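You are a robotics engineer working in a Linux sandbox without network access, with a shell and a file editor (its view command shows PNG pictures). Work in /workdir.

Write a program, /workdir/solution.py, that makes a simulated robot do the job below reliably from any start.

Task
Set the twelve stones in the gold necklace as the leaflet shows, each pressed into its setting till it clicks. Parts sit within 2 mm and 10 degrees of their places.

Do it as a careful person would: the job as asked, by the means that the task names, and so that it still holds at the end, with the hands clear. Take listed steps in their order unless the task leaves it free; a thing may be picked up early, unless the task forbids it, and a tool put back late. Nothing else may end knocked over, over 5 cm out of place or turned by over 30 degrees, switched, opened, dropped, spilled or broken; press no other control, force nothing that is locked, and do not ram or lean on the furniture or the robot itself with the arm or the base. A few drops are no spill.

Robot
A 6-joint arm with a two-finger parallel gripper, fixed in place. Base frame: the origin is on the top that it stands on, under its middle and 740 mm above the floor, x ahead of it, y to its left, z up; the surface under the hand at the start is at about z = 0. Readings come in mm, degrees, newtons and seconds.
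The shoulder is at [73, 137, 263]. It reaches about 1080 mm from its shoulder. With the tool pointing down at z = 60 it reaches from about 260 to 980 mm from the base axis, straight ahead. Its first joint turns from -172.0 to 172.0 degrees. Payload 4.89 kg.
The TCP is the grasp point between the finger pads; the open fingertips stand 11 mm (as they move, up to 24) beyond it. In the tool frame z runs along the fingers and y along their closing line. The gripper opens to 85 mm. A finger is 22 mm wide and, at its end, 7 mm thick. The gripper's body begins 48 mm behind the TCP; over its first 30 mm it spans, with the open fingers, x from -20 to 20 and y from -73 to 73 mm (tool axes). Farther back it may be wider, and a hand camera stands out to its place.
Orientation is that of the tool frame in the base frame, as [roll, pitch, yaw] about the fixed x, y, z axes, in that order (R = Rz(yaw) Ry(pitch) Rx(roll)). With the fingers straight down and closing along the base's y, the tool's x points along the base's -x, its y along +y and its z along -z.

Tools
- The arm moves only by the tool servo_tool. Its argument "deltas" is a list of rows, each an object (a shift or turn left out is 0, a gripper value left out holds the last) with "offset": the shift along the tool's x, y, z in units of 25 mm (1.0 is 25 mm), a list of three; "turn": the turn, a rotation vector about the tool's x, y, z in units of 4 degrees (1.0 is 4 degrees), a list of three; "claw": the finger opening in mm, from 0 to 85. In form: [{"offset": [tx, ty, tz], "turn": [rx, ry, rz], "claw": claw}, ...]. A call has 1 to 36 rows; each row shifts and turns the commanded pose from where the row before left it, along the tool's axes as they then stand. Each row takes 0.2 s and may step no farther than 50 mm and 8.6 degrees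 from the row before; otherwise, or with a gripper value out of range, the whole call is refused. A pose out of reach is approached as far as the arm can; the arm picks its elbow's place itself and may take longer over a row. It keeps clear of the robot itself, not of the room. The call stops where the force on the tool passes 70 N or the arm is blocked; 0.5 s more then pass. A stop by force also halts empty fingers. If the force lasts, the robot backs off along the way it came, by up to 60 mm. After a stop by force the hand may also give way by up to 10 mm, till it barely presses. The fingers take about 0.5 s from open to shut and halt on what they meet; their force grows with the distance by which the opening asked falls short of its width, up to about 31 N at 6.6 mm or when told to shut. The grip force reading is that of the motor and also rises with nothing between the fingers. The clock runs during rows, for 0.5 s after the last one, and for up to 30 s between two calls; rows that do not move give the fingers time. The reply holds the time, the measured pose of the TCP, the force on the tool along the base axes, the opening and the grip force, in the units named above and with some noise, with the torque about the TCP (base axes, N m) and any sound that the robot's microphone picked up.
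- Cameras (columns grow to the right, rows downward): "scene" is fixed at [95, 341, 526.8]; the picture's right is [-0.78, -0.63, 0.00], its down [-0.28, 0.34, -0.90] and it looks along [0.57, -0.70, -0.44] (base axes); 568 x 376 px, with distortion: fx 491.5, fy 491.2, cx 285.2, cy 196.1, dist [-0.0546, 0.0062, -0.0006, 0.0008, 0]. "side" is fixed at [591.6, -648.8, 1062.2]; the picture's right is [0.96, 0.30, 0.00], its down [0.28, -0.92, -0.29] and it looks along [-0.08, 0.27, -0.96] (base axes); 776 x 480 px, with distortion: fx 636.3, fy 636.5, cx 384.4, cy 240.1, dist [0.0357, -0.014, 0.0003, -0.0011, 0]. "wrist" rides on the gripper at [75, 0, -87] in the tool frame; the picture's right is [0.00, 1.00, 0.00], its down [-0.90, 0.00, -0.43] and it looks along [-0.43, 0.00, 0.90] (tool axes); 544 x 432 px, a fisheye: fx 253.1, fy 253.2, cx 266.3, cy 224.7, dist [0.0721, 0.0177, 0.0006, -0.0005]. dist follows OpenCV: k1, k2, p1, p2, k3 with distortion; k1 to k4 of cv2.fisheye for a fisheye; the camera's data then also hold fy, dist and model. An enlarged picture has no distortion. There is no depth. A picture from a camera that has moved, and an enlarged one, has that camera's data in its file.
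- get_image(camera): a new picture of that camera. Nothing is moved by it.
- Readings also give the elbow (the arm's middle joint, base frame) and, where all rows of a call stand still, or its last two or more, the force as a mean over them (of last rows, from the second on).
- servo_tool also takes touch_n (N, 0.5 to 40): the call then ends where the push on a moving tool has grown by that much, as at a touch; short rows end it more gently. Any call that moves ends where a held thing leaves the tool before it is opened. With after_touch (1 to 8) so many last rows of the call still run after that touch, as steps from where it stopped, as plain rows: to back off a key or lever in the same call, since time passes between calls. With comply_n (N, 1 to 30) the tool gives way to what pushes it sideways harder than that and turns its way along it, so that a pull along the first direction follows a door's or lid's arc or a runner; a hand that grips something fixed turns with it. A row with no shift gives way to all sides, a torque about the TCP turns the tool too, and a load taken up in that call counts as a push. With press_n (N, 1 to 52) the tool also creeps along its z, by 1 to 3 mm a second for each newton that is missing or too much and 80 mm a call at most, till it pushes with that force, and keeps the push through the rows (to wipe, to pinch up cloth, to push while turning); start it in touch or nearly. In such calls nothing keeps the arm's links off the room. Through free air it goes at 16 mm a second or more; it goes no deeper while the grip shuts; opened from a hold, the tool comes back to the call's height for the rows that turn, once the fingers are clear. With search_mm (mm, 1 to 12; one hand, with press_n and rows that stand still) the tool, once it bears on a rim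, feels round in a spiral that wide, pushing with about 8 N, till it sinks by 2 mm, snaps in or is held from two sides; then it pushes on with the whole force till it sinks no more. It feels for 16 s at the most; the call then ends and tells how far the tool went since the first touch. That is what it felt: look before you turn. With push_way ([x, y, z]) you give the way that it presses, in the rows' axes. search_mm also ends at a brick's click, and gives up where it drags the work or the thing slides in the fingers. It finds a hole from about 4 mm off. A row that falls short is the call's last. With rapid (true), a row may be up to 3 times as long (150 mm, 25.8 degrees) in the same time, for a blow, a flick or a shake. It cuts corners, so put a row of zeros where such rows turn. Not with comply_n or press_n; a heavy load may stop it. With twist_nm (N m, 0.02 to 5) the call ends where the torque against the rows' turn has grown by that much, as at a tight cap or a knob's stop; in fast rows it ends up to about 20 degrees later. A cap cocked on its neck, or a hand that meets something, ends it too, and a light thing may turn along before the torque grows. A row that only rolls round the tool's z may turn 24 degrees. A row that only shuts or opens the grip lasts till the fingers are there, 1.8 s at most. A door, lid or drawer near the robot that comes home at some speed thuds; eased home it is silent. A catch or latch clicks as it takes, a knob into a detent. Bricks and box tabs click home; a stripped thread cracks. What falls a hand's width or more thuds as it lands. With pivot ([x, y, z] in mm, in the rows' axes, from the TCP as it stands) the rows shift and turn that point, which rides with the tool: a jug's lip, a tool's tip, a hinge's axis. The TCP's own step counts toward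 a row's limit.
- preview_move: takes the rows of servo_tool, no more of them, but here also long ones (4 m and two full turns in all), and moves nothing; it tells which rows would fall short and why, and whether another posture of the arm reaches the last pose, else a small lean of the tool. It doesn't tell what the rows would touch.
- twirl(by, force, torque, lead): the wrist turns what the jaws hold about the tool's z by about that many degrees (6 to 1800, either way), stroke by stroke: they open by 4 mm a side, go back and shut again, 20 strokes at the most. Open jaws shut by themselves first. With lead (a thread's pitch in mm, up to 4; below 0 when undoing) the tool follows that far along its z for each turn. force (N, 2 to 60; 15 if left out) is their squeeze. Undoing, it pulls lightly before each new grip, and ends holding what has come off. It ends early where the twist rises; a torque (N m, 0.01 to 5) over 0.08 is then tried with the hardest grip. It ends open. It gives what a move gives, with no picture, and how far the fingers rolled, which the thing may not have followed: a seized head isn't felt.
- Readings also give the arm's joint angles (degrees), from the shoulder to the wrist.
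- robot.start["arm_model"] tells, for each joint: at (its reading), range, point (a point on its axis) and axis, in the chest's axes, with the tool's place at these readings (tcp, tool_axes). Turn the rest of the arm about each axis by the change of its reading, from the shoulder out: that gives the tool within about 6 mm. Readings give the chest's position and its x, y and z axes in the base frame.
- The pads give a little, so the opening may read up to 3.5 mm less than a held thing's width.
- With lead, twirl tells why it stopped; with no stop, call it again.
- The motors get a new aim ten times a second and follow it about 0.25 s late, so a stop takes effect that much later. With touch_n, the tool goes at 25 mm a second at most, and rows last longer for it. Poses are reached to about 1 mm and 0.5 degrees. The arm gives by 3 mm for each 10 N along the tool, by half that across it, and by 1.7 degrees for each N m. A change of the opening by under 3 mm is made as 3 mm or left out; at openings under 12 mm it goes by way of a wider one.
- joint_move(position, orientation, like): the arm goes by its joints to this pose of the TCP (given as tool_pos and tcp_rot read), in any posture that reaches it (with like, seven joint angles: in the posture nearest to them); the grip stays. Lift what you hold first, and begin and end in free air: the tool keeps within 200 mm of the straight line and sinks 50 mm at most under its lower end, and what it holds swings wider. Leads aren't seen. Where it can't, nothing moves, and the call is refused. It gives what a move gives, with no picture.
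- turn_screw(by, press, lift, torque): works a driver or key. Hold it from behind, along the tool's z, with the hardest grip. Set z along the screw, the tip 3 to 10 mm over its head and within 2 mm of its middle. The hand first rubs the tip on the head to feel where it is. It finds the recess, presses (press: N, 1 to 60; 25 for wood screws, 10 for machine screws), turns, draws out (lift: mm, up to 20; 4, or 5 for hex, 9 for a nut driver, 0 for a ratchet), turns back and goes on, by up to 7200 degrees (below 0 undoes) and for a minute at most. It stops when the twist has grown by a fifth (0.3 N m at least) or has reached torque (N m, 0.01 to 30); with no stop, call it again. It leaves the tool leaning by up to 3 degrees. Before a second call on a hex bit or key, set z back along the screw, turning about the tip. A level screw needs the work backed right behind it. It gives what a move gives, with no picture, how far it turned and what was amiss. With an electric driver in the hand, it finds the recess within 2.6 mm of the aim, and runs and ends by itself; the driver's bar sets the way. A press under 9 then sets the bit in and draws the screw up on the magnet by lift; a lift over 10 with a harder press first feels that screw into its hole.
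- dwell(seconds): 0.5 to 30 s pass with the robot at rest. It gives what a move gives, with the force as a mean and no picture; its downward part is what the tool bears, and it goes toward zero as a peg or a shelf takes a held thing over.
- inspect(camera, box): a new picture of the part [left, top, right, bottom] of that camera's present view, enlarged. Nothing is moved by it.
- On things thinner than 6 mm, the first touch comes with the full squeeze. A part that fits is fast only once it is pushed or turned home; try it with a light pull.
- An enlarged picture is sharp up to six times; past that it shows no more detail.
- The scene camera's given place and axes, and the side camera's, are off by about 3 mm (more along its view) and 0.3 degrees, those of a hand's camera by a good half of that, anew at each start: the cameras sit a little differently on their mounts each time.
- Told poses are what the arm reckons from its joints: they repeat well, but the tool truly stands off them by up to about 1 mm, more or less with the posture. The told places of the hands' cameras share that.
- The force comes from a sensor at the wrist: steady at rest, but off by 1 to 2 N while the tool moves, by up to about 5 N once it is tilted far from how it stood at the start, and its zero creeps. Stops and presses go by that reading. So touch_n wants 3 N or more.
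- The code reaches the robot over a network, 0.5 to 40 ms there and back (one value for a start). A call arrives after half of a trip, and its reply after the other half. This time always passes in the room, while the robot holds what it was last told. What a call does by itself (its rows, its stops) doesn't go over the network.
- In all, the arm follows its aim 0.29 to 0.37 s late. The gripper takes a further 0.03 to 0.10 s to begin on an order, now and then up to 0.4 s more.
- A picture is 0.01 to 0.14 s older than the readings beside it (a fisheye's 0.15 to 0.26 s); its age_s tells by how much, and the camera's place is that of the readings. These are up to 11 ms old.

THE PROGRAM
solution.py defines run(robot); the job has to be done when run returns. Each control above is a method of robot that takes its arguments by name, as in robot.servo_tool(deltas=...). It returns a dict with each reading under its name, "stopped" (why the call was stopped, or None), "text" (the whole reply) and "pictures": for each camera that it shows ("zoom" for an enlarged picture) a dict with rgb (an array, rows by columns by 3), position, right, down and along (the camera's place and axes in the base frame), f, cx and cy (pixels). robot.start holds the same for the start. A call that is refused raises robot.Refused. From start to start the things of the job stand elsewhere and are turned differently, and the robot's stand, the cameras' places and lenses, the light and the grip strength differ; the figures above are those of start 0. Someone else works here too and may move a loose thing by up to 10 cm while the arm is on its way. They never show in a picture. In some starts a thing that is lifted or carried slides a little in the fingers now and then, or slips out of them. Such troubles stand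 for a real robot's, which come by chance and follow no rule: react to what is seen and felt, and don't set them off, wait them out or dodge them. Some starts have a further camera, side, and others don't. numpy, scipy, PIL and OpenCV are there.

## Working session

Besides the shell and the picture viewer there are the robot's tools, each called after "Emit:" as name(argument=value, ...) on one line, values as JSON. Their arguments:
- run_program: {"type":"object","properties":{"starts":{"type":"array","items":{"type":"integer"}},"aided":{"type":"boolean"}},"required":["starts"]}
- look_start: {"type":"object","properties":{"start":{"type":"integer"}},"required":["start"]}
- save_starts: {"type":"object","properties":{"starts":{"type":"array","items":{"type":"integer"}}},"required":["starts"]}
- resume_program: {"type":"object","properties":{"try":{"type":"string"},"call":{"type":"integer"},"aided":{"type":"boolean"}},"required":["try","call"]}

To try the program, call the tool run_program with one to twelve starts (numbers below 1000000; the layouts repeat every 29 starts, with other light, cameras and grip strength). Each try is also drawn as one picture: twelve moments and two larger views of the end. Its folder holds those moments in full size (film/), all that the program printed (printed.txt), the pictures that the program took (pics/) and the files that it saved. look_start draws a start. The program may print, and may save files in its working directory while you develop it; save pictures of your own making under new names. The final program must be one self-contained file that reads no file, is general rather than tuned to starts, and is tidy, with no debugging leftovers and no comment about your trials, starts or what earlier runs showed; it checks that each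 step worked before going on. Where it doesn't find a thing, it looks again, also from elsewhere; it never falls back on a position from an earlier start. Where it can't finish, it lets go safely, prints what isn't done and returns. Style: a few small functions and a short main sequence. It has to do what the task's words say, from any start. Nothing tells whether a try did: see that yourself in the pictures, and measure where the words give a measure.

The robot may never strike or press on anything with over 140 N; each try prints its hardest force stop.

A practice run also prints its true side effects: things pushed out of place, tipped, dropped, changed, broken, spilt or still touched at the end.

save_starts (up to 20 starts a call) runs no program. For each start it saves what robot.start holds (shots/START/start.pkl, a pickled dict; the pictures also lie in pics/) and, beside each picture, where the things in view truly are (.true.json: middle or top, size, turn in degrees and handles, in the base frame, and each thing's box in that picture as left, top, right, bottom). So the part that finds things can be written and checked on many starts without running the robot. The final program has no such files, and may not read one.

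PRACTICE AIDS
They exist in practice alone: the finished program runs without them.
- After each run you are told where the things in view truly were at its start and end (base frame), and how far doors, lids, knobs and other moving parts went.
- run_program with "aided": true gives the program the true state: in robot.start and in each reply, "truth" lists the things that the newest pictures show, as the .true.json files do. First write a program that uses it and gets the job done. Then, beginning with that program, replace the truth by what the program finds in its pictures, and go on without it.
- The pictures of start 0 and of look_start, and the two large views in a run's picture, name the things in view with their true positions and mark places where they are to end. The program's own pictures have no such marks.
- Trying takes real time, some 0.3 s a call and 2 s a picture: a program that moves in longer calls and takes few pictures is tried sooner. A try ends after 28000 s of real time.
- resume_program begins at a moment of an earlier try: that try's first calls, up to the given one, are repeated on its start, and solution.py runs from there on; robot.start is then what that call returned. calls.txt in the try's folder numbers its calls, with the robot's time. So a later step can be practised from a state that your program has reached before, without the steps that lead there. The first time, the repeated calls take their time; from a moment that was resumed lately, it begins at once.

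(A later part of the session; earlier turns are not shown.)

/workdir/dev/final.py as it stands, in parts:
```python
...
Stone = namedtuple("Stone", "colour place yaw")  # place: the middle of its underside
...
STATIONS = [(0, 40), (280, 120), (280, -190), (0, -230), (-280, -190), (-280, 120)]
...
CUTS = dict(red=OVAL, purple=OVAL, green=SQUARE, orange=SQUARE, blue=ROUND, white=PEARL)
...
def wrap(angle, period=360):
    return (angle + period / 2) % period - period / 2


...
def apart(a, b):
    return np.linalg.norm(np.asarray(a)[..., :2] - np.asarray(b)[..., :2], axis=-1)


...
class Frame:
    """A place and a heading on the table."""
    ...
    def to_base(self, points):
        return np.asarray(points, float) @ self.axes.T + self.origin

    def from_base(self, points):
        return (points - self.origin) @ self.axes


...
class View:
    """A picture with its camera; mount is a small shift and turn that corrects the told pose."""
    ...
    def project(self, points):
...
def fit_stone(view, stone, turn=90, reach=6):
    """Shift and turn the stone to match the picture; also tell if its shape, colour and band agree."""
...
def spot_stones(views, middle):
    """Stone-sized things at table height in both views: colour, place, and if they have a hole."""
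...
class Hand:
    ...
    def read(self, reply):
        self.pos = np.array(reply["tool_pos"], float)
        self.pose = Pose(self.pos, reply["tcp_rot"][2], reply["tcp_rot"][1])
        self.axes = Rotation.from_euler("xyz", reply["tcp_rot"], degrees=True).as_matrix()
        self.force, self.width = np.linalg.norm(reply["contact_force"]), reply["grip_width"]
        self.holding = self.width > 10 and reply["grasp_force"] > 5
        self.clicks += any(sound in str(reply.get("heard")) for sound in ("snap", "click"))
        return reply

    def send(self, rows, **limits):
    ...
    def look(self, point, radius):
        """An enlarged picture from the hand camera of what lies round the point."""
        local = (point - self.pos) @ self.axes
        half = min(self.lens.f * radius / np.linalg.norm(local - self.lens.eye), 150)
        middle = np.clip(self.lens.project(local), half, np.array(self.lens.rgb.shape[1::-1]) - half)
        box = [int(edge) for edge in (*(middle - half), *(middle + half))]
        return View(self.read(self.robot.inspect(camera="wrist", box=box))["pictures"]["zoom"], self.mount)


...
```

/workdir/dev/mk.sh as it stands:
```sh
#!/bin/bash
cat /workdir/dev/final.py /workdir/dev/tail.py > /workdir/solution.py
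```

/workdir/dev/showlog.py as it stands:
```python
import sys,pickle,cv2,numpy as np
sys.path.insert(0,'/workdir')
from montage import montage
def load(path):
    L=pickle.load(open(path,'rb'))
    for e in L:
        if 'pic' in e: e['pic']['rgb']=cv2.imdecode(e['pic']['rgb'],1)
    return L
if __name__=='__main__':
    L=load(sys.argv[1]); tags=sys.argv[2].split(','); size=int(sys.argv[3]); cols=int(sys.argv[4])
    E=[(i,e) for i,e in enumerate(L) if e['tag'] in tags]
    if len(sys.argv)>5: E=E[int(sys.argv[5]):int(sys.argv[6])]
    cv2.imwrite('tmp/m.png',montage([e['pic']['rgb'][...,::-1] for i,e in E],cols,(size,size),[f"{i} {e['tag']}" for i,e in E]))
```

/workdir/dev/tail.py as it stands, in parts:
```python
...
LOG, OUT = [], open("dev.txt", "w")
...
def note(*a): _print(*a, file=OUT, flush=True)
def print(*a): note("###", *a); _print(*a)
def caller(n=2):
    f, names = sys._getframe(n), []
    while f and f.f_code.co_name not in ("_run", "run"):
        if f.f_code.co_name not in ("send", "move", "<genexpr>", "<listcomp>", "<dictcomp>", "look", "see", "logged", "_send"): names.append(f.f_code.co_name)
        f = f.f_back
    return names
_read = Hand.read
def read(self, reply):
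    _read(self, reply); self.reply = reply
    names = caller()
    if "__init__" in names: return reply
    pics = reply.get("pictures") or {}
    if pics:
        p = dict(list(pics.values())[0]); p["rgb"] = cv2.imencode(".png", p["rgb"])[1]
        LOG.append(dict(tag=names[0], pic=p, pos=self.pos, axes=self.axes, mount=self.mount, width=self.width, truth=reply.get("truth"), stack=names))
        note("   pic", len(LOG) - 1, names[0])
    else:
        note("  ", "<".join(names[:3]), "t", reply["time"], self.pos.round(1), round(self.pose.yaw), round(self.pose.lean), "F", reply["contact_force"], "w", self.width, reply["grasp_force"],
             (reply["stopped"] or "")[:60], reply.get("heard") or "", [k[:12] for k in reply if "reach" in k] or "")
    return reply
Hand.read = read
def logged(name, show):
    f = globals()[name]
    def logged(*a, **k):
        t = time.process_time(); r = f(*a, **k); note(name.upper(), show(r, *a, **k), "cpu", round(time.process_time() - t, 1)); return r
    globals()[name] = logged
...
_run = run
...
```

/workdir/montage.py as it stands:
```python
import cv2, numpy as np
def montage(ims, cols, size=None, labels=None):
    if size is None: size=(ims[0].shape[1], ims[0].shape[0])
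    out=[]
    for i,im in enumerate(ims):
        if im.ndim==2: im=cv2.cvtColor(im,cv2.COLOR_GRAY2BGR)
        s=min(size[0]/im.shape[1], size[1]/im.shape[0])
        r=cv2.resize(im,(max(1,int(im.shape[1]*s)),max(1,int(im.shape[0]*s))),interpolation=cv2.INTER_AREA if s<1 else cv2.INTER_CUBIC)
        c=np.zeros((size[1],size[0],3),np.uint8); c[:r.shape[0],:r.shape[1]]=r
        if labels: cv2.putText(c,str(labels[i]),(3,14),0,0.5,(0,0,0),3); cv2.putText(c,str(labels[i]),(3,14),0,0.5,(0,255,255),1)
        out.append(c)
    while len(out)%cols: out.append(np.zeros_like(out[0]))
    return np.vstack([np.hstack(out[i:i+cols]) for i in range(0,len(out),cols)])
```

```bash
cd /workdir && cat > dev/t_final.py <<'EOF'
import sys,glob,re,pickle,time; sys.path[:0]=['/workdir','/workdir/dev']
from final import *; from showlog import load
np.set_printoptions(suppress=True,precision=2,linewidth=200)
D=pickle.load(open('tmp/set.pkl','rb'))
def view(d): return View({**d['pic'],'rgb':cv2.imdecode(d['pic']['rgb'],1)},d['mount'])
for tag,turn in (('close',90),('parked',90),('set',20),('held',0),('held',20)):
    R=[];t=time.time()
    for d in D:
        if d['tag']==tag:
            s,a,b=fit_stone(view(d),Stone(d['kind'],d['place'],d['yaw']),turn)
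            R.append((a,b,apart(s.place,d['place']),abs(wrap(s.yaw-d['yaw'],CUTS[d['kind']].period))))
    R=np.array(R,float); print(tag,turn,len(R),R[:,:2].mean(0),np.percentile(R[:,2],[50,95,100]),np.percentile(R[:,3],[50,95,100]),round((time.time()-t)/len(R),2))
def kind_of(t): return next((k for k in CUTS if k in t["name"]), None) if ("stone" in t["name"] or "button" in t["name"]) else None
for f in sorted(glob.glob('runs/01*/log.pkl')):
    L=load(f); fr=[e for e in L if e['tag']=='frames']
    if not fr: continue
    sl=Frame(*fr[0]['slate']); out=[]
    for e,st in zip([e for e in L if e['tag']=='survey'][:5],STATIONS[1:]):
        v=View(e['pic'],e['mount']); mid=sl.to_base((*st,0))
        S=list(spot_stones([v,v],mid)); T=[t for t in e['truth'] if kind_of(t)]
        for t in T:
            px=v.project(np.array(t['centre']))
            if ((px>25)&(px<(520,470))).all() and (abs(np.array(t['centre'])-mid)[:2]<235).all() and not any(c==kind_of(t) and apart(p,t['centre'])<5 and not h for c,p,h in S): out.append(('MISS',t['name']))
        out+=[(c,*sl.from_base(p)[:2].astype(int).tolist()) for c,p,h in S if not h and not any(apart(p,t['centre'])<5 for t in T)]
    print(f,out)
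EOF
python3 dev/t_final.py
```

```text
close 90 231 [1. 1.] [0.89 2.   2.63] [0. 1. 2.] 0.2
parked 90 26 [1. 1.] [1.61 4.   4.24] [0. 1. 2.] 0.09
set 20 179 [1. 1.] [1.08 2.09 2.72] [0. 0. 2.] 0.08
held 0 203 [1. 1.] [1.17 2.34 2.84] [0. 0. 0.] 0.02
held 20 203 [1. 1.] [1.17 2.34 2.84] [0. 2. 2.] 0.07
runs/010_start14/log.pkl [('blue', -458, -37), ('green', 15, -172), ('blue', -456, -32), ('white', -116, 255)]
runs/010_start15/log.pkl [('orange', -543, 182)]
runs/010_start4/log.pkl [('green', 334, -134), ('blue', -404, 22)]
runs/010_start5/log.pkl [('white', 286, 406), ('blue', -404, 23), ('blue', -403, 22)]
runs/010_start7/log.pkl [('white', 380, 350), ('blue', -403, 21), ('white', -149, 248), ('white', -107, 311)]
runs/011_start28/log.pkl [('white', 240, 375), ('white', 265, 357), ('white', 294, 349), ('blue', 279, 394), ('white', 366, 370), ('blue', 344, 394), ('purple', -166, -56), ('blue', -458, -37), ('blue', -405, 23), ('orange', -152, -91)]
runs/011_start29/log.pkl [('white', -173, 237)]
runs/011_start31/log.pkl [('red', 205, 339), ('blue', 239, 346), ('white', 306, 423), ('white', 381, 351), ('green', 31, -184), ('purple', -234, -116)]
runs/011_start35/log.pkl [('white', 380, 351)]
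runs/011_start37/log.pkl [('white', 380, 348), ('blue', -403, 21), ('white', -167, 277), ('purple', -113, 282)]
runs/011_start38/log.pkl [('blue', 9, -170), ('white', -179, 273), ('purple', -126, 271)]
runs/011_start39/log.pkl [('white', -89, 262)]
runs/011_start40/log.pkl [('white', -133, 252)]
runs/011_start41/log.pkl [('white', 379, 348), ('blue', -458, -38), ('blue', -405, 22), ('blue', -404, 21), ('white', -223, 242), ('purple', -171, 246), ('orange', -116, 254)]
runs/011_start42/log.pkl [('blue', 278, 407), ('blue', 340, 398), ('blue', 173, -63), ('blue', -404, 22)]
runs/011_start5/log.pkl [('white', 283, 404), ('blue', -403, 23)]
runs/011_start7/log.pkl [('white', 382, 350), ('white', 484, -406), ('blue', -404, 22), ('white', -148, 248), ('white', -106, 311)]
```

Emit:
run_program(starts=[5,7], aided=true)

```text
start 5: the program crashed; ended at 3 s after 3 calls; force stops 0; side effects: none; picture: runs/012_start5/film.png
truly, at the start (base frame, mm): white pearl button middle [539.0, 749.0, 6.0], turned -64.0 degrees; square green stone middle [517.0, 554.0, 6.0], turned 97.0 degrees; round blue stone middle [550.0, 843.0, 6.0], turned -145.0 degrees; oval red stone middle [144.0, 662.0, 6.0], turned 82.0 degrees; round blue stone middle [432.0, 841.0, 6.0], turned -140.0 degrees; square green stone middle [612.0, 654.0, 6.0], turned -167.0 degrees; white pearl button middle [297.0, 513.0, 6.0], turned 147.0 degrees; white pearl button middle [561.0, 660.0, 6.0], turned -130.0 degrees; oval purple stone middle [445.0, 621.0, 6.0], turned -171.0 degrees; square orange stone middle [47.0, 530.0, 6.0], turned -41.0 degrees; oval purple stone middle [261.0, 485.0, 6.0], turned -100.0 degrees; white pearl button middle [499.0, 868.0, 6.0], turned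 180.0 degrees; setting slate middle [325.0, 707.0, 10.0], turned 45.0 degrees; blue barrel bead middle [25.0, 436.0, 10.0], turned 169.0 degrees; teal crystal drop middle [101.0, 362.0, 19.0], turned -135.0 degrees; white pearl bead middle [62.0, 399.0, 8.0], turned -147.0 degrees
truly, at the end (base frame, mm): white pearl button middle [539.0, 749.0, 6.0], turned -64.0 degrees; square green stone middle [517.0, 554.0, 6.0], turned 97.0 degrees; round blue stone middle [550.0, 843.0, 6.0], turned -145.0 degrees; oval red stone middle [144.0, 662.0, 6.0], turned 82.0 degrees; round blue stone middle [432.0, 841.0, 6.0], turned -140.0 degrees; square green stone middle [612.0, 654.0, 6.0], turned -167.0 degrees; white pearl button middle [297.0, 513.0, 6.0], turned 147.0 degrees; white pearl button middle [561.0, 660.0, 6.0], turned -130.0 degrees; oval purple stone middle [445.0, 621.0, 6.0], turned -171.0 degrees; square orange stone middle [47.0, 530.0, 6.0], turned -41.0 degrees; oval purple stone middle [261.0, 485.0, 6.0], turned -100.0 degrees; white pearl button middle [499.0, 868.0, 6.0], turned 180.0 degrees; setting slate middle [325.0, 707.0, 10.0], turned 45.0 degrees; teal crystal drop middle [101.0, 362.0, 19.0], turned -135.0 degrees; blue barrel bead middle [25.0, 436.0, 10.0], turned 169.0 degrees; white pearl bead middle [62.0, 399.0, 8.0], turned -147.0 degrees
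Traceback (most recent call last):
  File "solution.py", line 741, in run
    _run(robot)
    ~~~~^^^^^^^
  File "solution.py", line 677, in run
    look_over(hand, bench, attempt)
    ~~~~~~~~~^^^^^^^^^^^^^^^^^^^^^^
  File "solution.py", line 462, in look_over
    if not any(measure_slate(hand, bench, guess) for guess in guess_slate(hand, bench, drift)):
           ~~~^^^^^^^^^^^^^^^^^^^^^^^^^^^^^^^^^^^^^^^^^^^^^^^^^^^^^^^^^^^^^^^^^^^^^^^^^^^^^^^^
  File "solution.py", line 462, in <genexpr>
    if not any(measure_slate(hand, bench, guess) for guess in guess_slate(hand, bench, drift)):
                                                              ~~~~~~~~~~~^^^^^^^^^^^^^^^^^^^^
  File "solution.py", line 377, in guess_slate
    spotted = sorted((spot_slate(hand.see(camera)) for camera in hand.robot.start["pictures"]), key=lambda s: -s[0])
  File "solution.py", line 377, in <genexpr>
    spotted = sorted((spot_slate(hand.see(camera)) for camera in hand.robot.start["pictures"]), key=lambda s: -s[0])
                                 ~~~~~~~~^^^^^^^^
  File "solution.py", line 323, in see
    return View(self.read(self.robot.get_image(camera=camera))["pictures"][camera])
                ~~~~~~~~~^^^^^^^^^^^^^^^^^^^^^^^^^^^^^^^^^^^^^
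  File "solution.py", line 706, in read
    _read(self, reply); self.reply = reply
    ~~~~~^^^^^^^^^^^^^
  File "solution.py", line 288, in read
    self.pos = np.array(reply["tool_pos"], float)
                        ~~~~~^^^^^^^^^^^^
KeyError: 'tool_pos'

start 7: the program crashed; ended at 3 s after 3 calls; force stops 0; side effects: none; picture: runs/012_start7/film.png
truly, at the start (base frame, mm): white pearl button middle [270.0, -418.0, 6.0], turned 135.0 degrees; square green stone middle [180.0, -414.0, 6.0], turned 54.0 degrees; round blue stone middle [178.0, -780.0, 6.0], turned 147.0 degrees; oval red stone middle [277.0, -368.0, 6.0], turned 44.0 degrees; round blue stone middle [127.0, -735.0, 6.0], turned -23.0 degrees; square green stone middle [277.0, -814.0, 6.0], turned 106.0 degrees; white pearl button middle [401.0, -780.0, 6.0], turned -140.0 degrees; white pearl button middle [436.0, -887.0, 6.0], turned -77.0 degrees; oval purple stone middle [432.0, -368.0, 6.0], turned 92.0 degrees; square orange stone middle [232.0, -476.0, 6.0], turned -163.0 degrees; oval purple stone middle [106.0, -632.0, 6.0], turned 179.0 degrees; white pearl button middle [85.0, -818.0, 6.0], turned 168.0 degrees; setting slate middle [270.0, -630.0, 10.0], turned -90.0 degrees; teal crystal drop middle [184.0, -227.0, 19.0], turned 90.0 degrees; white pearl bead middle [238.0, -226.0, 8.0], turned 78.0 degrees; blue barrel bead middle [291.0, -226.0, 10.0], turned 34.0 degrees
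truly, at the end (base frame, mm): white pearl button middle [270.0, -418.0, 6.0], turned 135.0 degrees; square green stone middle [180.0, -414.0, 6.0], turned 54.0 degrees; round blue stone middle [178.0, -780.0, 6.0], turned 147.0 degrees; oval red stone middle [277.0, -368.0, 6.0], turned 44.0 degrees; round blue stone middle [127.0, -735.0, 6.0], turned -23.0 degrees; square green stone middle [277.0, -814.0, 6.0], turned 106.0 degrees; white pearl button middle [401.0, -780.0, 6.0], turned -140.0 degrees; white pearl button middle [436.0, -887.0, 6.0], turned -77.0 degrees; oval purple stone middle [432.0, -368.0, 6.0], turned 92.0 degrees; square orange stone middle [232.0, -476.0, 6.0], turned -163.0 degrees; oval purple stone middle [106.0, -632.0, 6.0], turned 179.0 degrees; white pearl button middle [85.0, -818.0, 6.0], turned 168.0 degrees; setting slate middle [270.0, -630.0, 10.0], turned -90.0 degrees; teal crystal drop middle [184.0, -227.0, 19.0], turned 90.0 degrees; white pearl bead middle [238.0, -226.0, 8.0], turned 78.0 degrees
Traceback (most recent call last):
  File "solution.py", line 741, in run
    _run(robot)
    ~~~~^^^^^^^
  File "solution.py", line 677, in run
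    look_over(hand, bench, attempt)
    ~~~~~~~~~^^^^^^^^^^^^^^^^^^^^^^
  File "solution.py", line 462, in look_over
    if not any(measure_slate(hand, bench, guess) for guess in guess_slate(hand, bench, drift)):
           ~~~^^^^^^^^^^^^^^^^^^^^^^^^^^^^^^^^^^^^^^^^^^^^^^^^^^^^^^^^^^^^^^^^^^^^^^^^^^^^^^^^
  File "solution.py", line 462, in <genexpr>
    if not any(measure_slate(hand, bench, guess) for guess in guess_slate(hand, bench, drift)):
                                                              ~~~~~~~~~~~^^^^^^^^^^^^^^^^^^^^
  File "solution.py", line 377, in guess_slate
    spotted = sorted((spot_slate(hand.see(camera)) for camera in hand.robot.start["pictures"]), key=lambda s: -s[0])
  File "solution.py", line 377, in <genexpr>
    spotted = sorted((spot_slate(hand.see(camera)) for camera in hand.robot.start["pictures"]), key=lambda s: -s[0])
                                 ~~~~~~~~^^^^^^^^
  File "solution.py", line 323, in see
    return View(self.read(self.robot.get_image(camera=camera))["pictures"][camera])
                ~~~~~~~~~^^^^^^^^^^^^^^^^^^^^^^^^^^^^^^^^^^^^^
  File "solution.py", line 706, in read
    _read(self, reply); self.reply = reply
    ~~~~~^^^^^^^^^^^^^
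  File "solution.py", line 288, in read
    self.pos = np.array(reply["tool_pos"], float)
                        ~~~~~^^^^^^^^^^^^
KeyError: 'tool_pos'
```

```bash
cd /workdir && python3 - <<'EOF'
s=open('dev/final.py').read()
s=s.replace('View(self.read(self.robot.get_image(camera=camera))["pictures"][camera])','View(self.robot.get_image(camera=camera)["pictures"][camera])')
s=s.replace('View(self.read(self.robot.inspect(camera="wrist", box=box))["pictures"]["zoom"], self.mount)','View(self.robot.inspect(camera="wrist", box=box)["pictures"]["zoom"], self.mount)')
open('dev/final.py','w').write(s)
t=open('dev/tail.py').read()
a=t.index('    pics = reply.get("pictures")'); b=t.index('    return reply\nHand.read')
t=t[:a]+'''    note("  ", "<".join(names[:3]), "t", reply["time"], self.pos.round(1), round(self.pose.yaw), round(self.pose.lean), "F", reply["contact_force"], "w", self.width, reply["grasp_force"],
             (reply["stopped"] or "")[:60], reply.get("heard") or "", [k[:12] for k in reply if "reach" in k] or "")
'''+t[b:]
t=t.replace('''def logged(name, show):''','''class Spy:
    def __init__(self, robot): self.r = robot; self.n = 0
    def __getattr__(self, k):
        v = getattr(self.r, k)
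        if k not in ("inspect", "get_image"): return v
        def logged(**a):
            reply = v(**a); names = caller(); h = HAND[0]
            p = dict(list(reply["pictures"].values())[0]); p["rgb"] = cv2.imencode(".png", p["rgb"])[1]
            LOG.append(dict(tag=names[0], pic=p, pos=h.pos, axes=h.axes, mount=h.mount, width=h.width, truth=reply.get("truth"), stack=names))
            note("   pic", len(LOG) - 1, names[0], reply.get("heard") or "")
            return reply
        return logged
HAND = [None]
def logged(name, show):''')
t=t.replace('self.reply = reply','self.reply = reply; HAND[0] = self').replace('_run(robot)','_run(Spy(robot))')
t=t.replace('while f and f.f_code.co_name not in ("_run", "run"):','while f and f.f_code.co_name not in ("_run", "run"):').replace('    return names\n','    return names or ["run"]\n')
open('dev/tail.py','w').write(t)
EOF
dev/mk.sh
```

```text
(no output)
```

Emit:
run_program(starts=[5,7], aided=true)

```text
start 5: the program ran to its end; ended at 578 s after 349 calls; force stops 0; side effects: none; picture: runs/013_start5/film.png
truly, at the start (base frame, mm): white pearl button middle [539.0, 749.0, 6.0], turned -64.0 degrees; square green stone middle [517.0, 554.0, 6.0], turned 97.0 degrees; round blue stone middle [550.0, 843.0, 6.0], turned -145.0 degrees; oval red stone middle [144.0, 662.0, 6.0], turned 82.0 degrees; round blue stone middle [432.0, 841.0, 6.0], turned -140.0 degrees; square green stone middle [612.0, 654.0, 6.0], turned -167.0 degrees; white pearl button middle [297.0, 513.0, 6.0], turned 147.0 degrees; white pearl button middle [561.0, 660.0, 6.0], turned -130.0 degrees; oval purple stone middle [445.0, 621.0, 6.0], turned -171.0 degrees; square orange stone middle [47.0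, 530.0, 6.0], turned -41.0 degrees; oval purple stone middle [261.0, 485.0, 6.0], turned -100.0 degrees; white pearl button middle [499.0, 868.0, 6.0], turned 180.0 degrees; setting slate middle [325.0, 707.0, 10.0], turned 45.0 degrees; blue barrel bead middle [25.0, 436.0, 10.0], turned 169.0 degrees; teal crystal drop middle [101.0, 362.0, 19.0], turned -135.0 degrees; white pearl bead middle [62.0, 399.0, 8.0], turned -147.0 degrees
truly, at the end (base frame, mm): white pearl button middle [412.0, 726.0, 24.0], turned -64.0 degrees; square green stone middle [277.0, 660.0, 24.0], turned 135.0 degrees; round blue stone middle [369.0, 716.0, 24.0], turned -154.0 degrees; oval red stone middle [349.0, 682.0, 24.0], turned 45.0 degrees; round blue stone middle [316.0, 662.0, 24.0], turned 149.0 degrees; square green stone middle [371.0, 754.0, 24.0], turned -135.0 degrees; white pearl button middle [242.0, 677.0, 24.0], turned 147.0 degrees; white pearl button middle [305.0, 620.0, 24.0], turned -130.0 degrees; oval purple stone middle [344.0, 631.0, 24.0], turned -135.0 degrees; square orange stone middle [377.0, 654.0, 24.0], turned -45.0 degrees; oval purple stone middle [401.0, 687.0, 24.0], turned -135.0 degrees; white pearl button middle [355.0, 789.0, 24.0], turned 161.0 degrees; setting slate middle [325.0, 706.0, 10.0], turned 45.0 degrees; necklace leaflet middle [145.0, 930.0, 133.0], turned 40.0 degrees
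With 8 stones set: the purple stone's setting is not where it was
All twelve stones are set.

start 7: the program ran to its end; ended at 511 s after 299 calls; force stops 0; side effects: none; picture: runs/013_start7/film.png
truly, at the start (base frame, mm): white pearl button middle [270.0, -418.0, 6.0], turned 135.0 degrees; square green stone middle [180.0, -414.0, 6.0], turned 54.0 degrees; round blue stone middle [178.0, -780.0, 6.0], turned 147.0 degrees; oval red stone middle [277.0, -368.0, 6.0], turned 44.0 degrees; round blue stone middle [127.0, -735.0, 6.0], turned -23.0 degrees; square green stone middle [277.0, -814.0, 6.0], turned 106.0 degrees; white pearl button middle [401.0, -780.0, 6.0], turned -140.0 degrees; white pearl button middle [436.0, -887.0, 6.0], turned -77.0 degrees; oval purple stone middle [432.0, -368.0, 6.0], turned 92.0 degrees; square orange stone middle [232.0, -476.0, 6.0], turned -163.0 degrees; oval purple stone middle [106.0, -632.0, 6.0], turned 179.0 degrees; white pearl button middle [85.0, -818.0, 6.0], turned 168.0 degrees; setting slate middle [270.0, -630.0, 10.0], turned -90.0 degrees; teal crystal drop middle [184.0, -227.0, 19.0], turned 90.0 degrees; white pearl bead middle [238.0, -226.0, 8.0], turned 78.0 degrees; blue barrel bead middle [291.0, -226.0, 10.0], turned 34.0 degrees
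truly, at the end (base frame, mm): white pearl button middle [308.0, -548.0, 24.0], turned 135.0 degrees; square green stone middle [271.0, -561.0, 24.0], turned 89.0 degrees; round blue stone middle [245.0, -665.0, 24.0], turned 147.0 degrees; oval red stone middle [236.0, -627.0, 24.0], turned 90.0 degrees; round blue stone middle [245.0, -590.0, 24.0], turned -27.0 degrees; square green stone middle [270.0, -694.0, 24.0], turned 90.0 degrees; white pearl button middle [307.0, -707.0, 24.0], turned -141.0 degrees; white pearl button middle [222.0, -702.0, 24.0], turned -118.0 degrees; oval purple stone middle [202.0, -667.0, 24.0], turned 90.0 degrees; square orange stone middle [195.0, -627.0, 24.0], turned 180.0 degrees; oval purple stone middle [203.0, -587.0, 24.0], turned -90.0 degrees; white pearl button middle [223.0, -551.0, 24.0], turned 169.0 degrees; setting slate middle [269.0, -627.0, 10.0], turned -90.0 degrees; necklace leaflet middle [549.0, -630.0, 133.0], turned -90.0 degrees
With 1 stones set: the blue stone is not where it was
All twelve stones are set.
```

```bash
cd /workdir; grep -v '^   ' runs/013_start5/dev.txt | cut -c1-230 | head -150
```

```text
FIND_FLOORS (12, '') cpu 0.2
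FIND_FLOORS (12, '') cpu 0.1
FIND_FLOORS (12, '') cpu 0.1
MEASURE_SLATE (True, (array([324.8, 706.9]), np.float64(45.0)), [-0.86, 0.29, -2.11, 0.1, 0.03, 0.02], {0, 1, 2, 3, 4, 5, 6, 7, 8, 9, 10, 11}) cpu 0.7
FIND_LEAFLET (array([ 21. , 186.5]), np.float64(-4.8)) cpu 0.9
FIND_STONES [('green', 27, -243, 0, 0), ('orange', -322, 73, 0, 0), ('purple', 23, -145, 0, 0), ('purple', -202, -111, 0, 0), ('white', 180, -122, 0, 0), ('red', -160, 97, 0, 0), ('green', 165, -240, 0, 0), ('blue', 255, -62, 0, 0
PLAN_GRASP ('red', array([-159.5,   97. ,    0. ]), 'turn', 39, 'lean', 0, True, 'room', 21.3) cpu 0.0
FIT pick_up red [ 0.4 -0.6] -2 True True
PLAN_GRASP ('red', array([-159.7,   96.3,    0. ]), 'turn', 37, 'lean', 0, True, 'room', 21.1) cpu 0.0
FIT line_up red [-0.4 -0.2] 0 True True
FIND_FLOORS (1, {0: array([-0.3,  0.2])}) cpu 0.1
LINE_UP (0, 'held', array([-0.5,  0. , 27.3]), 'goal', array([349.3, 683.1,  45.3])) cpu 0.2
SET_STONE 0 cpu 0.6
PLAN_GRASP ('blue', array([170.5,  19. ,   0. ]), 'turn', 0, 'lean', 5, False, 'room', 25.2) cpu 0.0
FIT pick_up blue [-0.6  0. ] 0 True True
PLAN_GRASP ('blue', array([170.1,  19.5,   0. ]), 'turn', 0, 'lean', 5, False, 'room', 24.9) cpu 0.0
FIT park blue [-0.2  0.6] 0 True True
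PLAN_GRASP ('blue', array([ 0.3, 35.6, 15.5]), 'turn', 0, 'lean', 0, True, 'room', 2.8) cpu 0.1
FIT pick_up blue [-1.  -0.4] 0 True True
PLAN_GRASP ('blue', array([-0.7, 36. , 15.5]), 'turn', 0, 'lean', 0, True, 'room', 2.8) cpu 0.1
FIT line_up blue [-0.4  0. ] 0 True True
FIND_FLOORS (1, {1: array([-0. ,  0.1])}) cpu 0.1
LINE_UP (1, 'held', array([ 0., -0., 28.]), 'goal', array([315.7, 663.2,  46. ])) cpu 0.2
SET_STONE 1 cpu 0.5
PLAN_GRASP ('blue', array([254.9, -62.8,   0. ]), 'turn', -60, 'lean', 15, False, 'room', 17.0) cpu 0.0
FIT pick_up blue [ 0.4 -0.2] 0 True True
PLAN_GRASP ('blue', array([255.1, -63.3,   0. ]), 'turn', -60, 'lean', 15, False, 'room', 17.4) cpu 0.0
FIT park blue [0.  1.2] 0 True True
PLAN_GRASP ('blue', array([ 0.8, 35.8, 15.5]), 'turn', 0, 'lean', 0, True, 'room', 2.8) cpu 0.1
FIT pick_up blue [-0.6 -0.6] 0 True True
PLAN_GRASP ('blue', array([ 0. , 35.8, 15.5]), 'turn', 0, 'lean', 0, True, 'room', 2.8) cpu 0.1
FIT line_up blue [-0.4  0.4] 0 True True
FIND_FLOORS (1, {2: array([ 0.3, -0.3])}) cpu 0.1
LINE_UP (2, 'held', array([ 0.9,  0.2, 28.4]), 'goal', array([368.8, 716.4,  46.4])) cpu 0.2
SET_STONE 2 cpu 0.5
PLAN_GRASP ('green', array([  27.1, -243. ,    0. ]), 'turn', -38, 'lean', 0, True, 'room', 62.3) cpu 0.0
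FIT pick_up green [0.  0.2] -1 True True
PLAN_GRASP ('green', array([  27.3, -242.9,    0. ]), 'turn', -39, 'lean', 0, True, 'room', 61.8) cpu 0.0
FIT line_up green [-0.6 -0.2] 0 True True
FIND_FLOORS (1, {3: array([-0.9,  0.5])}) cpu 0.1
LINE_UP (3, 'held', array([ 0.4, -0.3, 28.1]), 'goal', array([276.3, 661.6,  46.1])) cpu 0.2
SET_STONE 3 cpu 0.4
PLAN_GRASP ('green', array([ 165.1, -241.2,    0. ]), 'turn', -32, 'lean', 0, True, 'room', 14.7) cpu 0.0
FIT pick_up green [ 0.  -0.2] 1 True True
PLAN_GRASP ('green', array([ 164.9, -241.4,    0. ]), 'turn', -31, 'lean', 0, True, 'room', 14.8) cpu 0.0
FIT line_up green [-1.   0.2] 0 True True
FIND_FLOORS (1, {4: array([ 0.9, -0.7])}) cpu 0.2
LINE_UP (4, 'held', array([ 0.3,  0.2, 28.5]), 'goal', array([371.6, 754.6,  46.5])) cpu 0.2
SET_STONE 4 cpu 0.5
PLAN_GRASP ('white', array([-157.4, -115.5,    0. ]), 'turn', 0, 'lean', 0, True, 'room', 7.1) cpu 0.0
FIT pick_up white [ 0.  -0.6] 0 True True
PLAN_GRASP ('white', array([-157.8, -116. ,    0. ]), 'turn', 0, 'lean', 0, True, 'room', 6.8) cpu 0.0
FIT line_up white [-0.4  0. ] 0 True True
FIND_FLOORS (1, {5: array([-0.4,  0.6])}) cpu 0.1
LINE_UP (5, 'held', array([ 0.6, -0.1, 27.8]), 'goal', array([241.6, 678.1,  45.8])) cpu 0.2
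SET_STONE 5 cpu 0.2
PLAN_GRASP ('white', array([236.7, -10.1,   0. ]), 'turn', -50, 'lean', 15, False, 'room', 71.1) cpu 0.0
FIT pick_up white [ 0.  -0.2] 0 True True
PLAN_GRASP ('white', array([236.5, -10.3,   0. ]), 'turn', -50, 'lean', 15, False, 'room', 71.0) cpu 0.0
FIT park white [-0.2  0. ] 0 True True
PLAN_GRASP ('white', array([-0.1, 35.1, 15.5]), 'turn', 0, 'lean', 0, True, 'room', 2.8) cpu 0.1
FIT pick_up white [-0.8  0. ] 0 True True
PLAN_GRASP ('white', array([-0.7, 35.7, 15.5]), 'turn', 0, 'lean', 0, True, 'room', 2.8) cpu 0.1
FIT line_up white [-0.4 -0.2] 0 True True
FIND_FLOORS (1, {6: array([ 0.5, -0.8])}) cpu 0.2
LINE_UP (6, 'held', array([-0.1,  0. , 27.6]), 'goal', array([355.1, 789.4,  45.6])) cpu 0.2
SET_STONE 6 cpu 0.5
PLAN_GRASP ('orange', array([-321.6,   73.4,    0. ]), 'turn', 2, 'lean', 0, True, 'room', 56.1) cpu 0.0
FIT pick_up orange [0.2 0. ] 1 True True
PLAN_GRASP ('orange', array([-321.5,   73.2,    0. ]), 'turn', 3, 'lean', 0, True, 'room', 55.9) cpu 0.0
FIT line_up orange [ 0.  -0.2] 0 True True
FIND_FLOORS (1, {7: array([-0.5,  0.1])}) cpu 0.1
LINE_UP (7, 'held', array([-0. ,  0.3, 27.9]), 'goal', array([377. , 654.9,  45.9])) cpu 0.2
SET_STONE 7 cpu 0.5
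PLAN_GRASP ('purple', array([  23.7, -145.2,    0. ]), 'turn', -35, 'lean', 0, True, 'room', 17.5) cpu 0.0
FIT pick_up purple [0.4 0. ] 0 True True
PLAN_GRASP ('purple', array([  24. , -145.5,    0. ]), 'turn', -35, 'lean', 0, True, 'room', 17.8) cpu 0.0
FIT line_up purple [-1.2 -0.6] 0 True True
FIND_FLOORS (0, {}) cpu 0.1
### With 8 stones set: the purple stone's setting is not where it was
FIND_FLOORS (4, '') cpu 0.2
FIT find_seated red [ 0.4 -0.2] 2 True True
FIT find_seated blue [ 0.  -0.4] 0 True True
FIT find_seated blue [ 0.2 -0.2] 0 True True
FIT find_seated green [ 0.4 -0.4] 0 True True
FIT find_seated green [ 0.2 -0.4] 0 True True
FIT find_seated white [ 0.2 -0.8] 0 True True
FIT find_seated white [ 0.6 -0.2] 0 True True
FIT find_seated orange [ 0.2 -0.4] 0 True True
FIND_FLOORS (4, '') cpu 0.1
FIT find_seated red [ 0.  -0.4] 0 True True
FIT find_seated blue [-0.2  0.4] 0 True False
FIT find_seated blue [-0.4  0.4] 0 True True
FIT find_seated green [-0.8  0.4] 0 True True
FIT find_seated green [-0.2  0.4] 0 True True
FIT find_seated white [-0.4  0. ] 0 True True
FIT find_seated white [-0.2  0.6] 0 True True
FIT find_seated orange [-0.6  0.2] 0 True True
FIND_FLOORS (4, '') cpu 0.1
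FIT find_seated red [0.2 0.6] -8 True True
FIT find_seated blue [0.4 0. ] 0 True True
FIT find_seated blue [0.4 0.2] 0 True False
FIT find_seated green [0.4 0.2] 0 True True
FIT find_seated green [0.2 0. ] 0 True True
FIT find_seated white [ 0.  -0.2] 0 True True
FIT find_seated white [0.6 0. ] 0 True True
FIT find_seated orange [0.4 0.2] 0 True True
MEASURE_SLATE (True, (array([324.7, 706.4]), np.float64(45.1)), [-0.87, 0.31, -2.11, 0.1, 0.02, 0.02], {8, 9, 10, 11}) cpu 1.4
FIND_LEAFLET (array([ 21. , 186.5]), np.float64(-4.8)) cpu 0.8
FIND_STONES [('purple', 24, -143, 0, 0), ('purple', -202, -111, 0, 0), ('white', 181, -122, 0, 0), ('white', 133, -199, 0, 0), ('white', -404, -29, 0, 2), ('white', -462, -82, 0, 2), ('blue', -405, 21, 0, 1), ('white', -459, 69, 0
PLAN_GRASP ('purple', array([  23.5, -143. ,    0. ]), 'turn', -37, 'lean', 0, True, 'room', 15.0) cpu 0.0
FIT pick_up purple [0.4 0.4] 2 True True
PLAN_GRASP ('purple', array([  24.1, -143. ,    0. ]), 'turn', -35, 'lean', 0, True, 'room', 15.3) cpu 0.0
FIT line_up purple [-0.8  0.4] 0 True True
FIND_FLOORS (1, {8: array([-1.2,  0.2])}) cpu 0.1
LINE_UP (8, 'held', array([ 0.1,  0.2, 27.9]), 'goal', array([343.5, 630.7,  45.9])) cpu 0.2
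SET_STONE 8 cpu 0.7
PLAN_GRASP ('purple', array([-201. , -111.5,    0. ]), 'turn', 35, 'lean', 0, True, 'room', 55.7) cpu 0.0
FIT pick_up purple [-0.8 -0.4] 0 True True
PLAN_GRASP ('purple', array([-201.9, -111.2,    0. ]), 'turn', 35, 'lean', 0, True, 'room', 56.5) cpu 0.0
FIT line_up purple [-0.4 -0.8] 0 True True
FIND_FLOORS (1, {9: array([ 1.1, -0.3])}) cpu 0.2
LINE_UP (9, 'held', array([ 0.1, -0.3, 27.8]), 'goal', array([400.5, 688.1,  45.8])) cpu 0.2
SET_STONE 9 cpu 0.7
PLAN_GRASP ('white', array([ 133.2, -199.3,    0. ]), 'turn', 0, 'lean', 0, True, 'room', 59.5) cpu 0.0
FIT pick_up white [ 0.  -0.2] 0 True True
PLAN_GRASP ('white', array([ 133.1, -199.5,    0. ]), 'turn', 0, 'lean', 0, True, 'room', 59.7) cpu 0.0
FIT line_up white [ 0.  -0.2] 0 True True
FIND_FLOORS (1, {10: array([-0.7,  1. ])}) cpu 0.2
LINE_UP (10, 'held', array([-0.1,  0.3, 27.6]), 'goal', array([304.4, 620.8,  45.6])) cpu 0.2
SET_STONE 10 cpu 0.3
PLAN_GRASP ('white', array([ 180.8, -123.1,    0. ]), 'turn', 0, 'lean', 0, True, 'room', 35.8) cpu 0.0
FIT pick_up white [-0.4  0. ] 0 True True
PLAN_GRASP ('white', array([ 180.5, -122.8,    0. ]), 'turn', 0, 'lean', 0, True, 'room', 35.6) cpu 0.0
FIT line_up white [-0.4 -0.2] 0 True True
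FIND_FLOORS (1, {11: array([ 0.5, -1. ])}) cpu 0.2
LINE_UP (11, 'held', array([-0.5, -0. , 27.7]), 'goal', array([411.9, 726.3,  45.7])) cpu 0.2
FIT set_stone white [-0.4  0.6] 0 True True
SET_STONE 11 cpu 0.3
FIT find_seated red [ 0.4 -0.2] 0 True True
FIT find_seated blue [ 0.2 -0.2] 0 True True
FIT find_seated blue [0.2 0. ] 0 True True
FIT find_seated green [0.2 0. ] 0 True True
FIT find_seated green [0.2 0. ] 0 True True
FIT find_seated white [0. 0.] 0 True True
FIT find_seated white [0.2 0.2] 0 True True
FIT find_seated orange [ 0.4 -0.2] 0 True True
FIT find_seated purple [ 0.4 -0.2] 0 True True
FIT find_seated purple [ 0.4 -0.6] 0 True True
FIT find_seated white [ 0.2 -0.6] 0 True True
```

View /workdir/runs/013_start5/film.png

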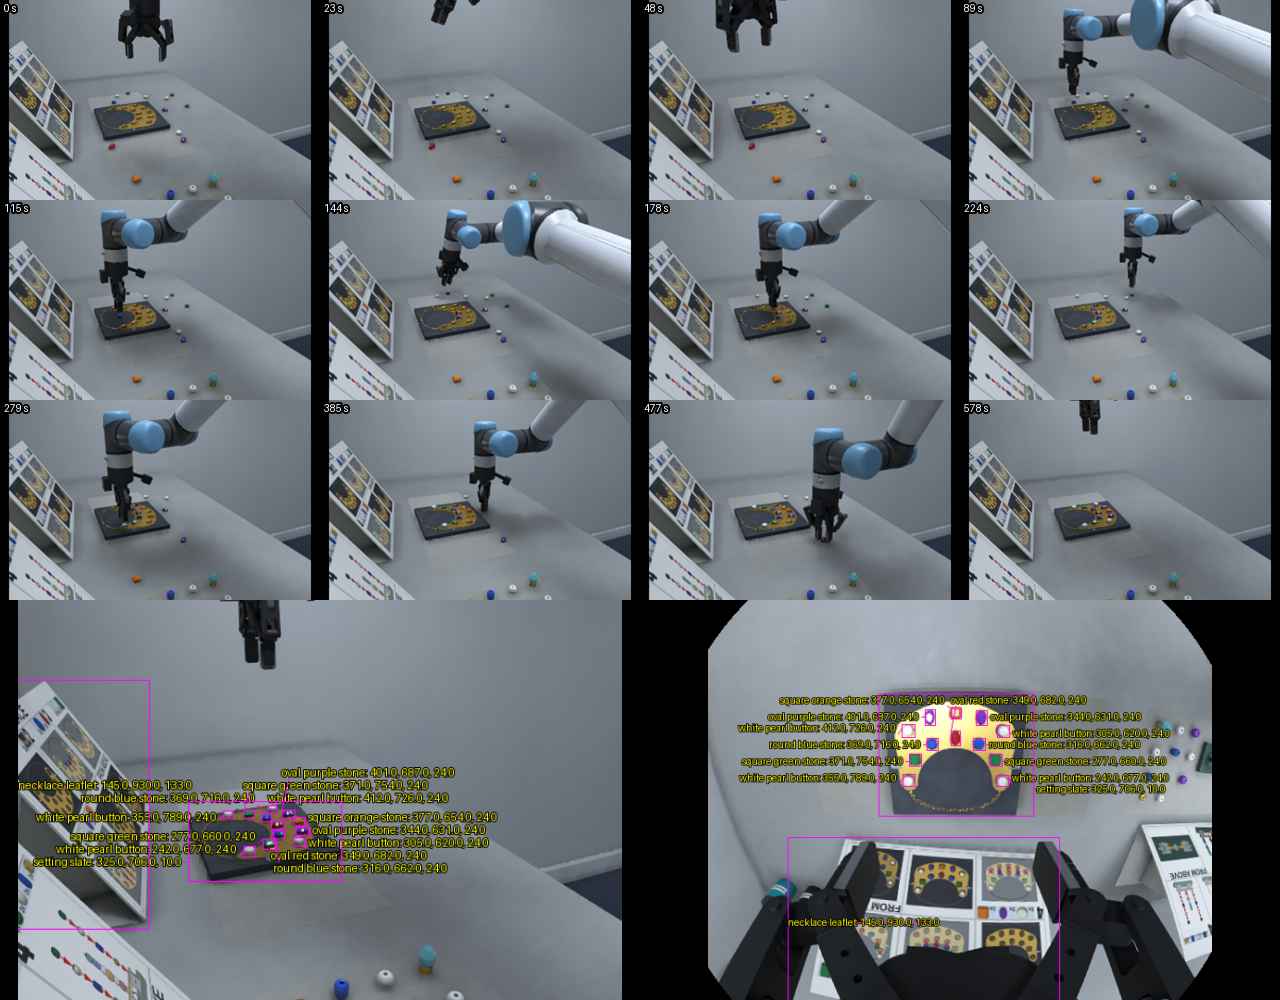

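```bash
cd /workdir && python3 dev/showlog.py runs/013_start5/log.pkl line_up 330 5; grep -n 'insert\|press_home' runs/013_start7/dev.txt | cut -c1-200 | sed -n 1,90p
```

```text
65:   insert<set_stone t 74.8 [ 236.3 -630.5   54.7] -180 0 F [-0.1, 0.3, 0.3] w 14.8 25.7   
66:   insert<set_stone t 77.2 [ 236.2 -629.9   45.9] -180 0 F [0.3, 0.5, 1.3] w 14.8 25.8 stopped in row 9: the force on the tool changed by as much a  
67:   insert<set_stone t 89.6 [ 236.3 -628.1   44.8] -179 0 F [-0.5, 0.9, 1.5] w 14.8 25.9 stopped in row 4: it sank and bears again, or is held from t  
68:   grip<insert<set_stone t 90.9 [ 236.3 -628.1   44.8] -179 0 F [-0.9, 0.7, 0.8] w 22.4 0.1  snap 
69:   insert<set_stone t 92.2 [ 236.1 -628.    67.5] -179 0 F [-0.2, 0.9, 0.8] w 22.4 0.0   
141:   insert<set_stone t 165.0 [ 245.2 -590.5   55.3] -180 0 F [-0.1, 0.7, 1.5] w 17.9 26.2   
142:   insert<set_stone t 167.4 [ 245.5 -590.5   47.2] 180 0 F [0.0, 1.0, 1.8] w 17.9 25.6 stopped in row 10: the force on the tool changed by as much   
143:   insert<set_stone t 175.0 [ 245.7 -590.    45.4] -179 0 F [-0.2, 0.7, 2.9] w 17.9 25.7 stopped in row 4: it sank and bears again, or is held from t snap 
144:   grip<insert<set_stone t 176.3 [ 245.7 -590.    45.4] -179 0 F [-0.3, 0.7, 1.0] w 26.5 0.0   
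145:   insert<set_stone t 177.7 [ 245.7 -589.9   67.8] -179 0 F [-0.4, 0.5, 0.4] w 26.5 0.1   
164:   insert<set_stone t 195.1 [ 245.1 -665.6   55.1] 180 0 F [-0.3, 0.5, 1.6] w 17.7 26.0   
165:   insert<set_stone t 197.5 [ 245.5 -665.6   46.9] 180 0 F [-0.2, 0.3, 1.7] w 17.7 25.2 stopped in row 9: the force on the tool changed by as much a  
166:   insert<set_stone t 205.1 [ 245.8 -664.9   45.4] -180 0 F [-0.4, 0.0, 1.7] w 17.7 25.7 stopped in row 4: it sank and bears again, or is held from t snap 
167:   grip<insert<set_stone t 206.4 [ 245.7 -665.    46.5] -180 0 F [-0.3, 0.6, 1.2] w 25.5 0.1   
168:   insert<set_stone t 207.7 [ 245.6 -664.9   67.5] -180 0 F [-0.5, 0.6, 0.6] w 25.5 0.0   
187:   insert<set_stone t 225.7 [ 270.8 -561.6   54. ] 180 0 F [-0.1, 0.7, 1.3] w 16.9 25.0   
188:   insert<set_stone t 228.2 [ 271.4 -562.    46.7] 180 0 F [0.5, 1.2, 5.4] w 16.9 25.6   
189:   insert<set_stone t 235.5 [ 271.4 -561.    45.2] 180 1 F [0.2, 1.0, 2.5] w 16.9 26.1 stopped in row 4: it sank and bears again, or is held from t snap 
190:   grip<insert<set_stone t 236.8 [ 271.4 -561.    45.2] 180 1 F [-0.3, 0.7, 1.2] w 24.7 0.1   
191:   insert<set_stone t 238.2 [ 271.3 -560.5   68.1] 180 1 F [-0.8, 0.8, 0.9] w 25.2 0.0   
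210:   insert<set_stone t 255.8 [ 270.4 -693.8   55. ] -180 0 F [-0.2, 0.2, 0.9] w 16.9 25.9   
211:   insert<set_stone t 258.0 [ 270.2 -694.1   46.5] -180 0 F [-0.4, 0.3, 1.6] w 16.9 25.2 stopped in row 8: the force on the tool changed by as much a  
212:   insert<set_stone t 265.5 [ 270.2 -693.8   44.9] -180 1 F [0.3, -0.8, 2.9] w 16.9 25.9 stopped in row 4: it sank and bears again, or is held from t snap 
213:   grip<insert<set_stone t 267.5 [ 270.2 -693.8   44.9] -180 1 F [-0.2, 0.4, 1.1] w 24.7 0.1   
214:   insert<set_stone t 268.8 [ 270.6 -693.7   68. ] -180 1 F [-0.4, 0.8, 0.6] w 25.2 0.1   
233:   insert<set_stone t 286.4 [ 305.5 -548.2   55. ] 180 0 F [-0.3, 0.4, 0.9] w 17.9 25.0   
234:   insert<set_stone t 288.8 [ 306.4 -548.7   46.6] 180 0 F [0.0, 1.0, 2.1] w 17.9 25.8 stopped in row 9: the force on the tool changed by as much a  
235:   insert<set_stone t 292.6 [ 306.8 -548.6   45. ] 180 0 F [0.2, 1.0, 2.1] w 17.9 25.8 stopped in row 4: it sank and bears again, or is held from t snap 
236:   grip<insert<set_stone t 293.9 [ 306.8 -548.6   45. ] 180 0 F [-0.4, 0.8, 1.2] w 26.5 0.0   
237:   insert<set_stone t 295.2 [ 306.7 -548.2   68. ] 180 0 F [-0.2, 0.6, 0.8] w 26.5 0.1   
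257:   insert<set_stone t 313.9 [ 306.8 -707.5   54.6] 180 0 F [-0.2, 0.4, 0.7] w 17.9 25.6   
258:   insert<set_stone t 316.5 [ 306.9 -707.7   46. ] 180 0 F [-0.5, 0.5, 1.6] w 17.9 25.4 stopped in row 10: the force on the tool changed by as much   
259:   insert<set_stone t 320.4 [ 307.6 -707.8   45.1] 180 0 F [-0.3, 0.4, 2.3] w 17.9 25.9 stopped in row 4: it sank and bears again, or is held from t snap 
260:   grip<insert<set_stone t 321.7 [ 307.6 -707.8   45.1] 180 0 F [-0.6, 0.7, 1.4] w 26.5 0.1   
261:   insert<set_stone t 323.0 [ 307.4 -707.1   67.4] 180 0 F [-0.6, 0.8, 0.6] w 26.5 0.1   
280:   insert<set_stone t 340.6 [ 195.5 -627.    54.2] 180 0 F [-0.5, 0.9, 0.8] w 17.2 25.1   
281:   insert<set_stone t 342.9 [ 195.8 -627.6   46.3] 180 0 F [-0.5, 0.9, 1.5] w 17.2 25.9 stopped in row 9: the force on the tool changed by as much a  
282:   insert<set_stone t 349.7 [ 196.5 -627.8   45.1] -180 -1 F [-0.9, 0.6, 1.8] w 16.9 25.6 stopped in row 4: it sank and bears again, or is held from t snap 
283:   grip<insert<set_stone t 351.0 [ 196.5 -627.8   45. ] -180 -1 F [-0.9, 1.1, 1.0] w 25.2 0.2   
284:   insert<set_stone t 352.3 [ 196.4 -627.8   67.8] 180 -1 F [-0.6, 1.0, 0.8] w 25.2 0.0   
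303:   insert<set_stone t 373.1 [ 202.7 -587.8   55.1] 180 0 F [-0.5, 1.0, 1.1] w 14.8 25.4   
304:   insert<set_stone t 375.6 [ 203.3 -587.5   47. ] 180 0 F [-0.4, 0.8, 1.7] w 14.8 25.7 stopped in row 10: the force on the tool changed by as much   
305:   insert<set_stone t 383.5 [ 203.7 -586.4   45.8] 180 0 F [-0.6, -0.8, 1.9] w 14.8 25.8 stopped in row 4: it sank and bears again, or is held from t snap 
306:   grip<insert<set_stone t 384.8 [ 203.7 -586.4   45.8] 180 0 F [-0.7, 0.3, 1.0] w 22.9 0.1   
307:   insert<set_stone t 386.1 [ 203.5 -586.4   68.2] 180 1 F [-0.4, 0.8, 0.8] w 22.9 0.1   
327:   insert<set_stone t 406.9 [ 201.1 -667.1   55.3] 180 0 F [-0.4, 0.9, 1.2] w 14.8 25.5   
328:   insert<set_stone t 409.4 [ 201.6 -667.3   46.7] 180 0 F [0.5, 1.4, 1.7] w 14.8 25.7 stopped in row 10: the force on the tool changed by as much   
329:   insert<set_stone t 416.5 [ 202.  -667.    45.3] -180 0 F [-0.1, 0.6, 2.0] w 14.8 26.0 stopped in row 4: it sank and bears again, or is held from t snap 
330:   grip<insert<set_stone t 417.8 [ 202.  -667.    45.3] -180 0 F [-0.5, 1.1, 0.6] w 22.9 0.1   
331:   insert<set_stone t 419.1 [ 202.  -667.    67.8] -180 0 F [-0.6, 0.5, 0.5] w 22.9 0.0   
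351:   insert<set_stone t 438.4 [ 221.3 -552.    54.7] 180 0 F [-0.3, 0.8, 1.1] w 17.7 25.6   
352:   insert<set_stone t 440.9 [ 222.2 -552.1   46.6] 180 0 F [-0.4, 1.2, 1.9] w 17.7 26.2 stopped in row 10: the force on the tool changed by as much   
353:   insert<set_stone t 448.6 [ 222.5 -551.2   45. ] -180 0 F [0.0, 0.6, 2.3] w 17.7 25.5 stopped in row 4: it sank and bears again, or is held from t snap 
354:   grip<insert<set_stone t 449.9 [ 222.5 -551.2   44.9] -180 0 F [-0.3, 0.8, 1.0] w 25.5 0.2   
355:   insert<set_stone t 451.2 [ 222.4 -551.1   68.1] -180 0 F [-0.5, 0.8, 0.7] w 25.5 0.1   
393:   insert<set_stone t 493.0 [ 221.  -702.6   54.6] -180 0 F [-0.1, 0.6, 1.4] w 17.9 25.2   
394:   insert<set_stone t 495.7 [ 221.4 -702.6   46. ] -180 0 F [-0.1, 1.1, 5.8] w 17.9 26.0   
395:   insert<set_stone t 498.9 [ 221.8 -702.7   45.2] 180 0 F [-0.2, 0.0, 2.3] w 17.9 25.6 stopped in row 4: it sank and bears again, or is held from t snap 
396:   grip<insert<set_stone t 500.2 [ 221.8 -702.6   45.1] 180 0 F [-0.1, 0.3, 1.1] w 26.5 0.0   
397:   insert<set_stone t 501.5 [ 221.7 -702.4   68.1] 180 0 F [-0.4, 0.9, 0.6] w 26.5 0.0   
```

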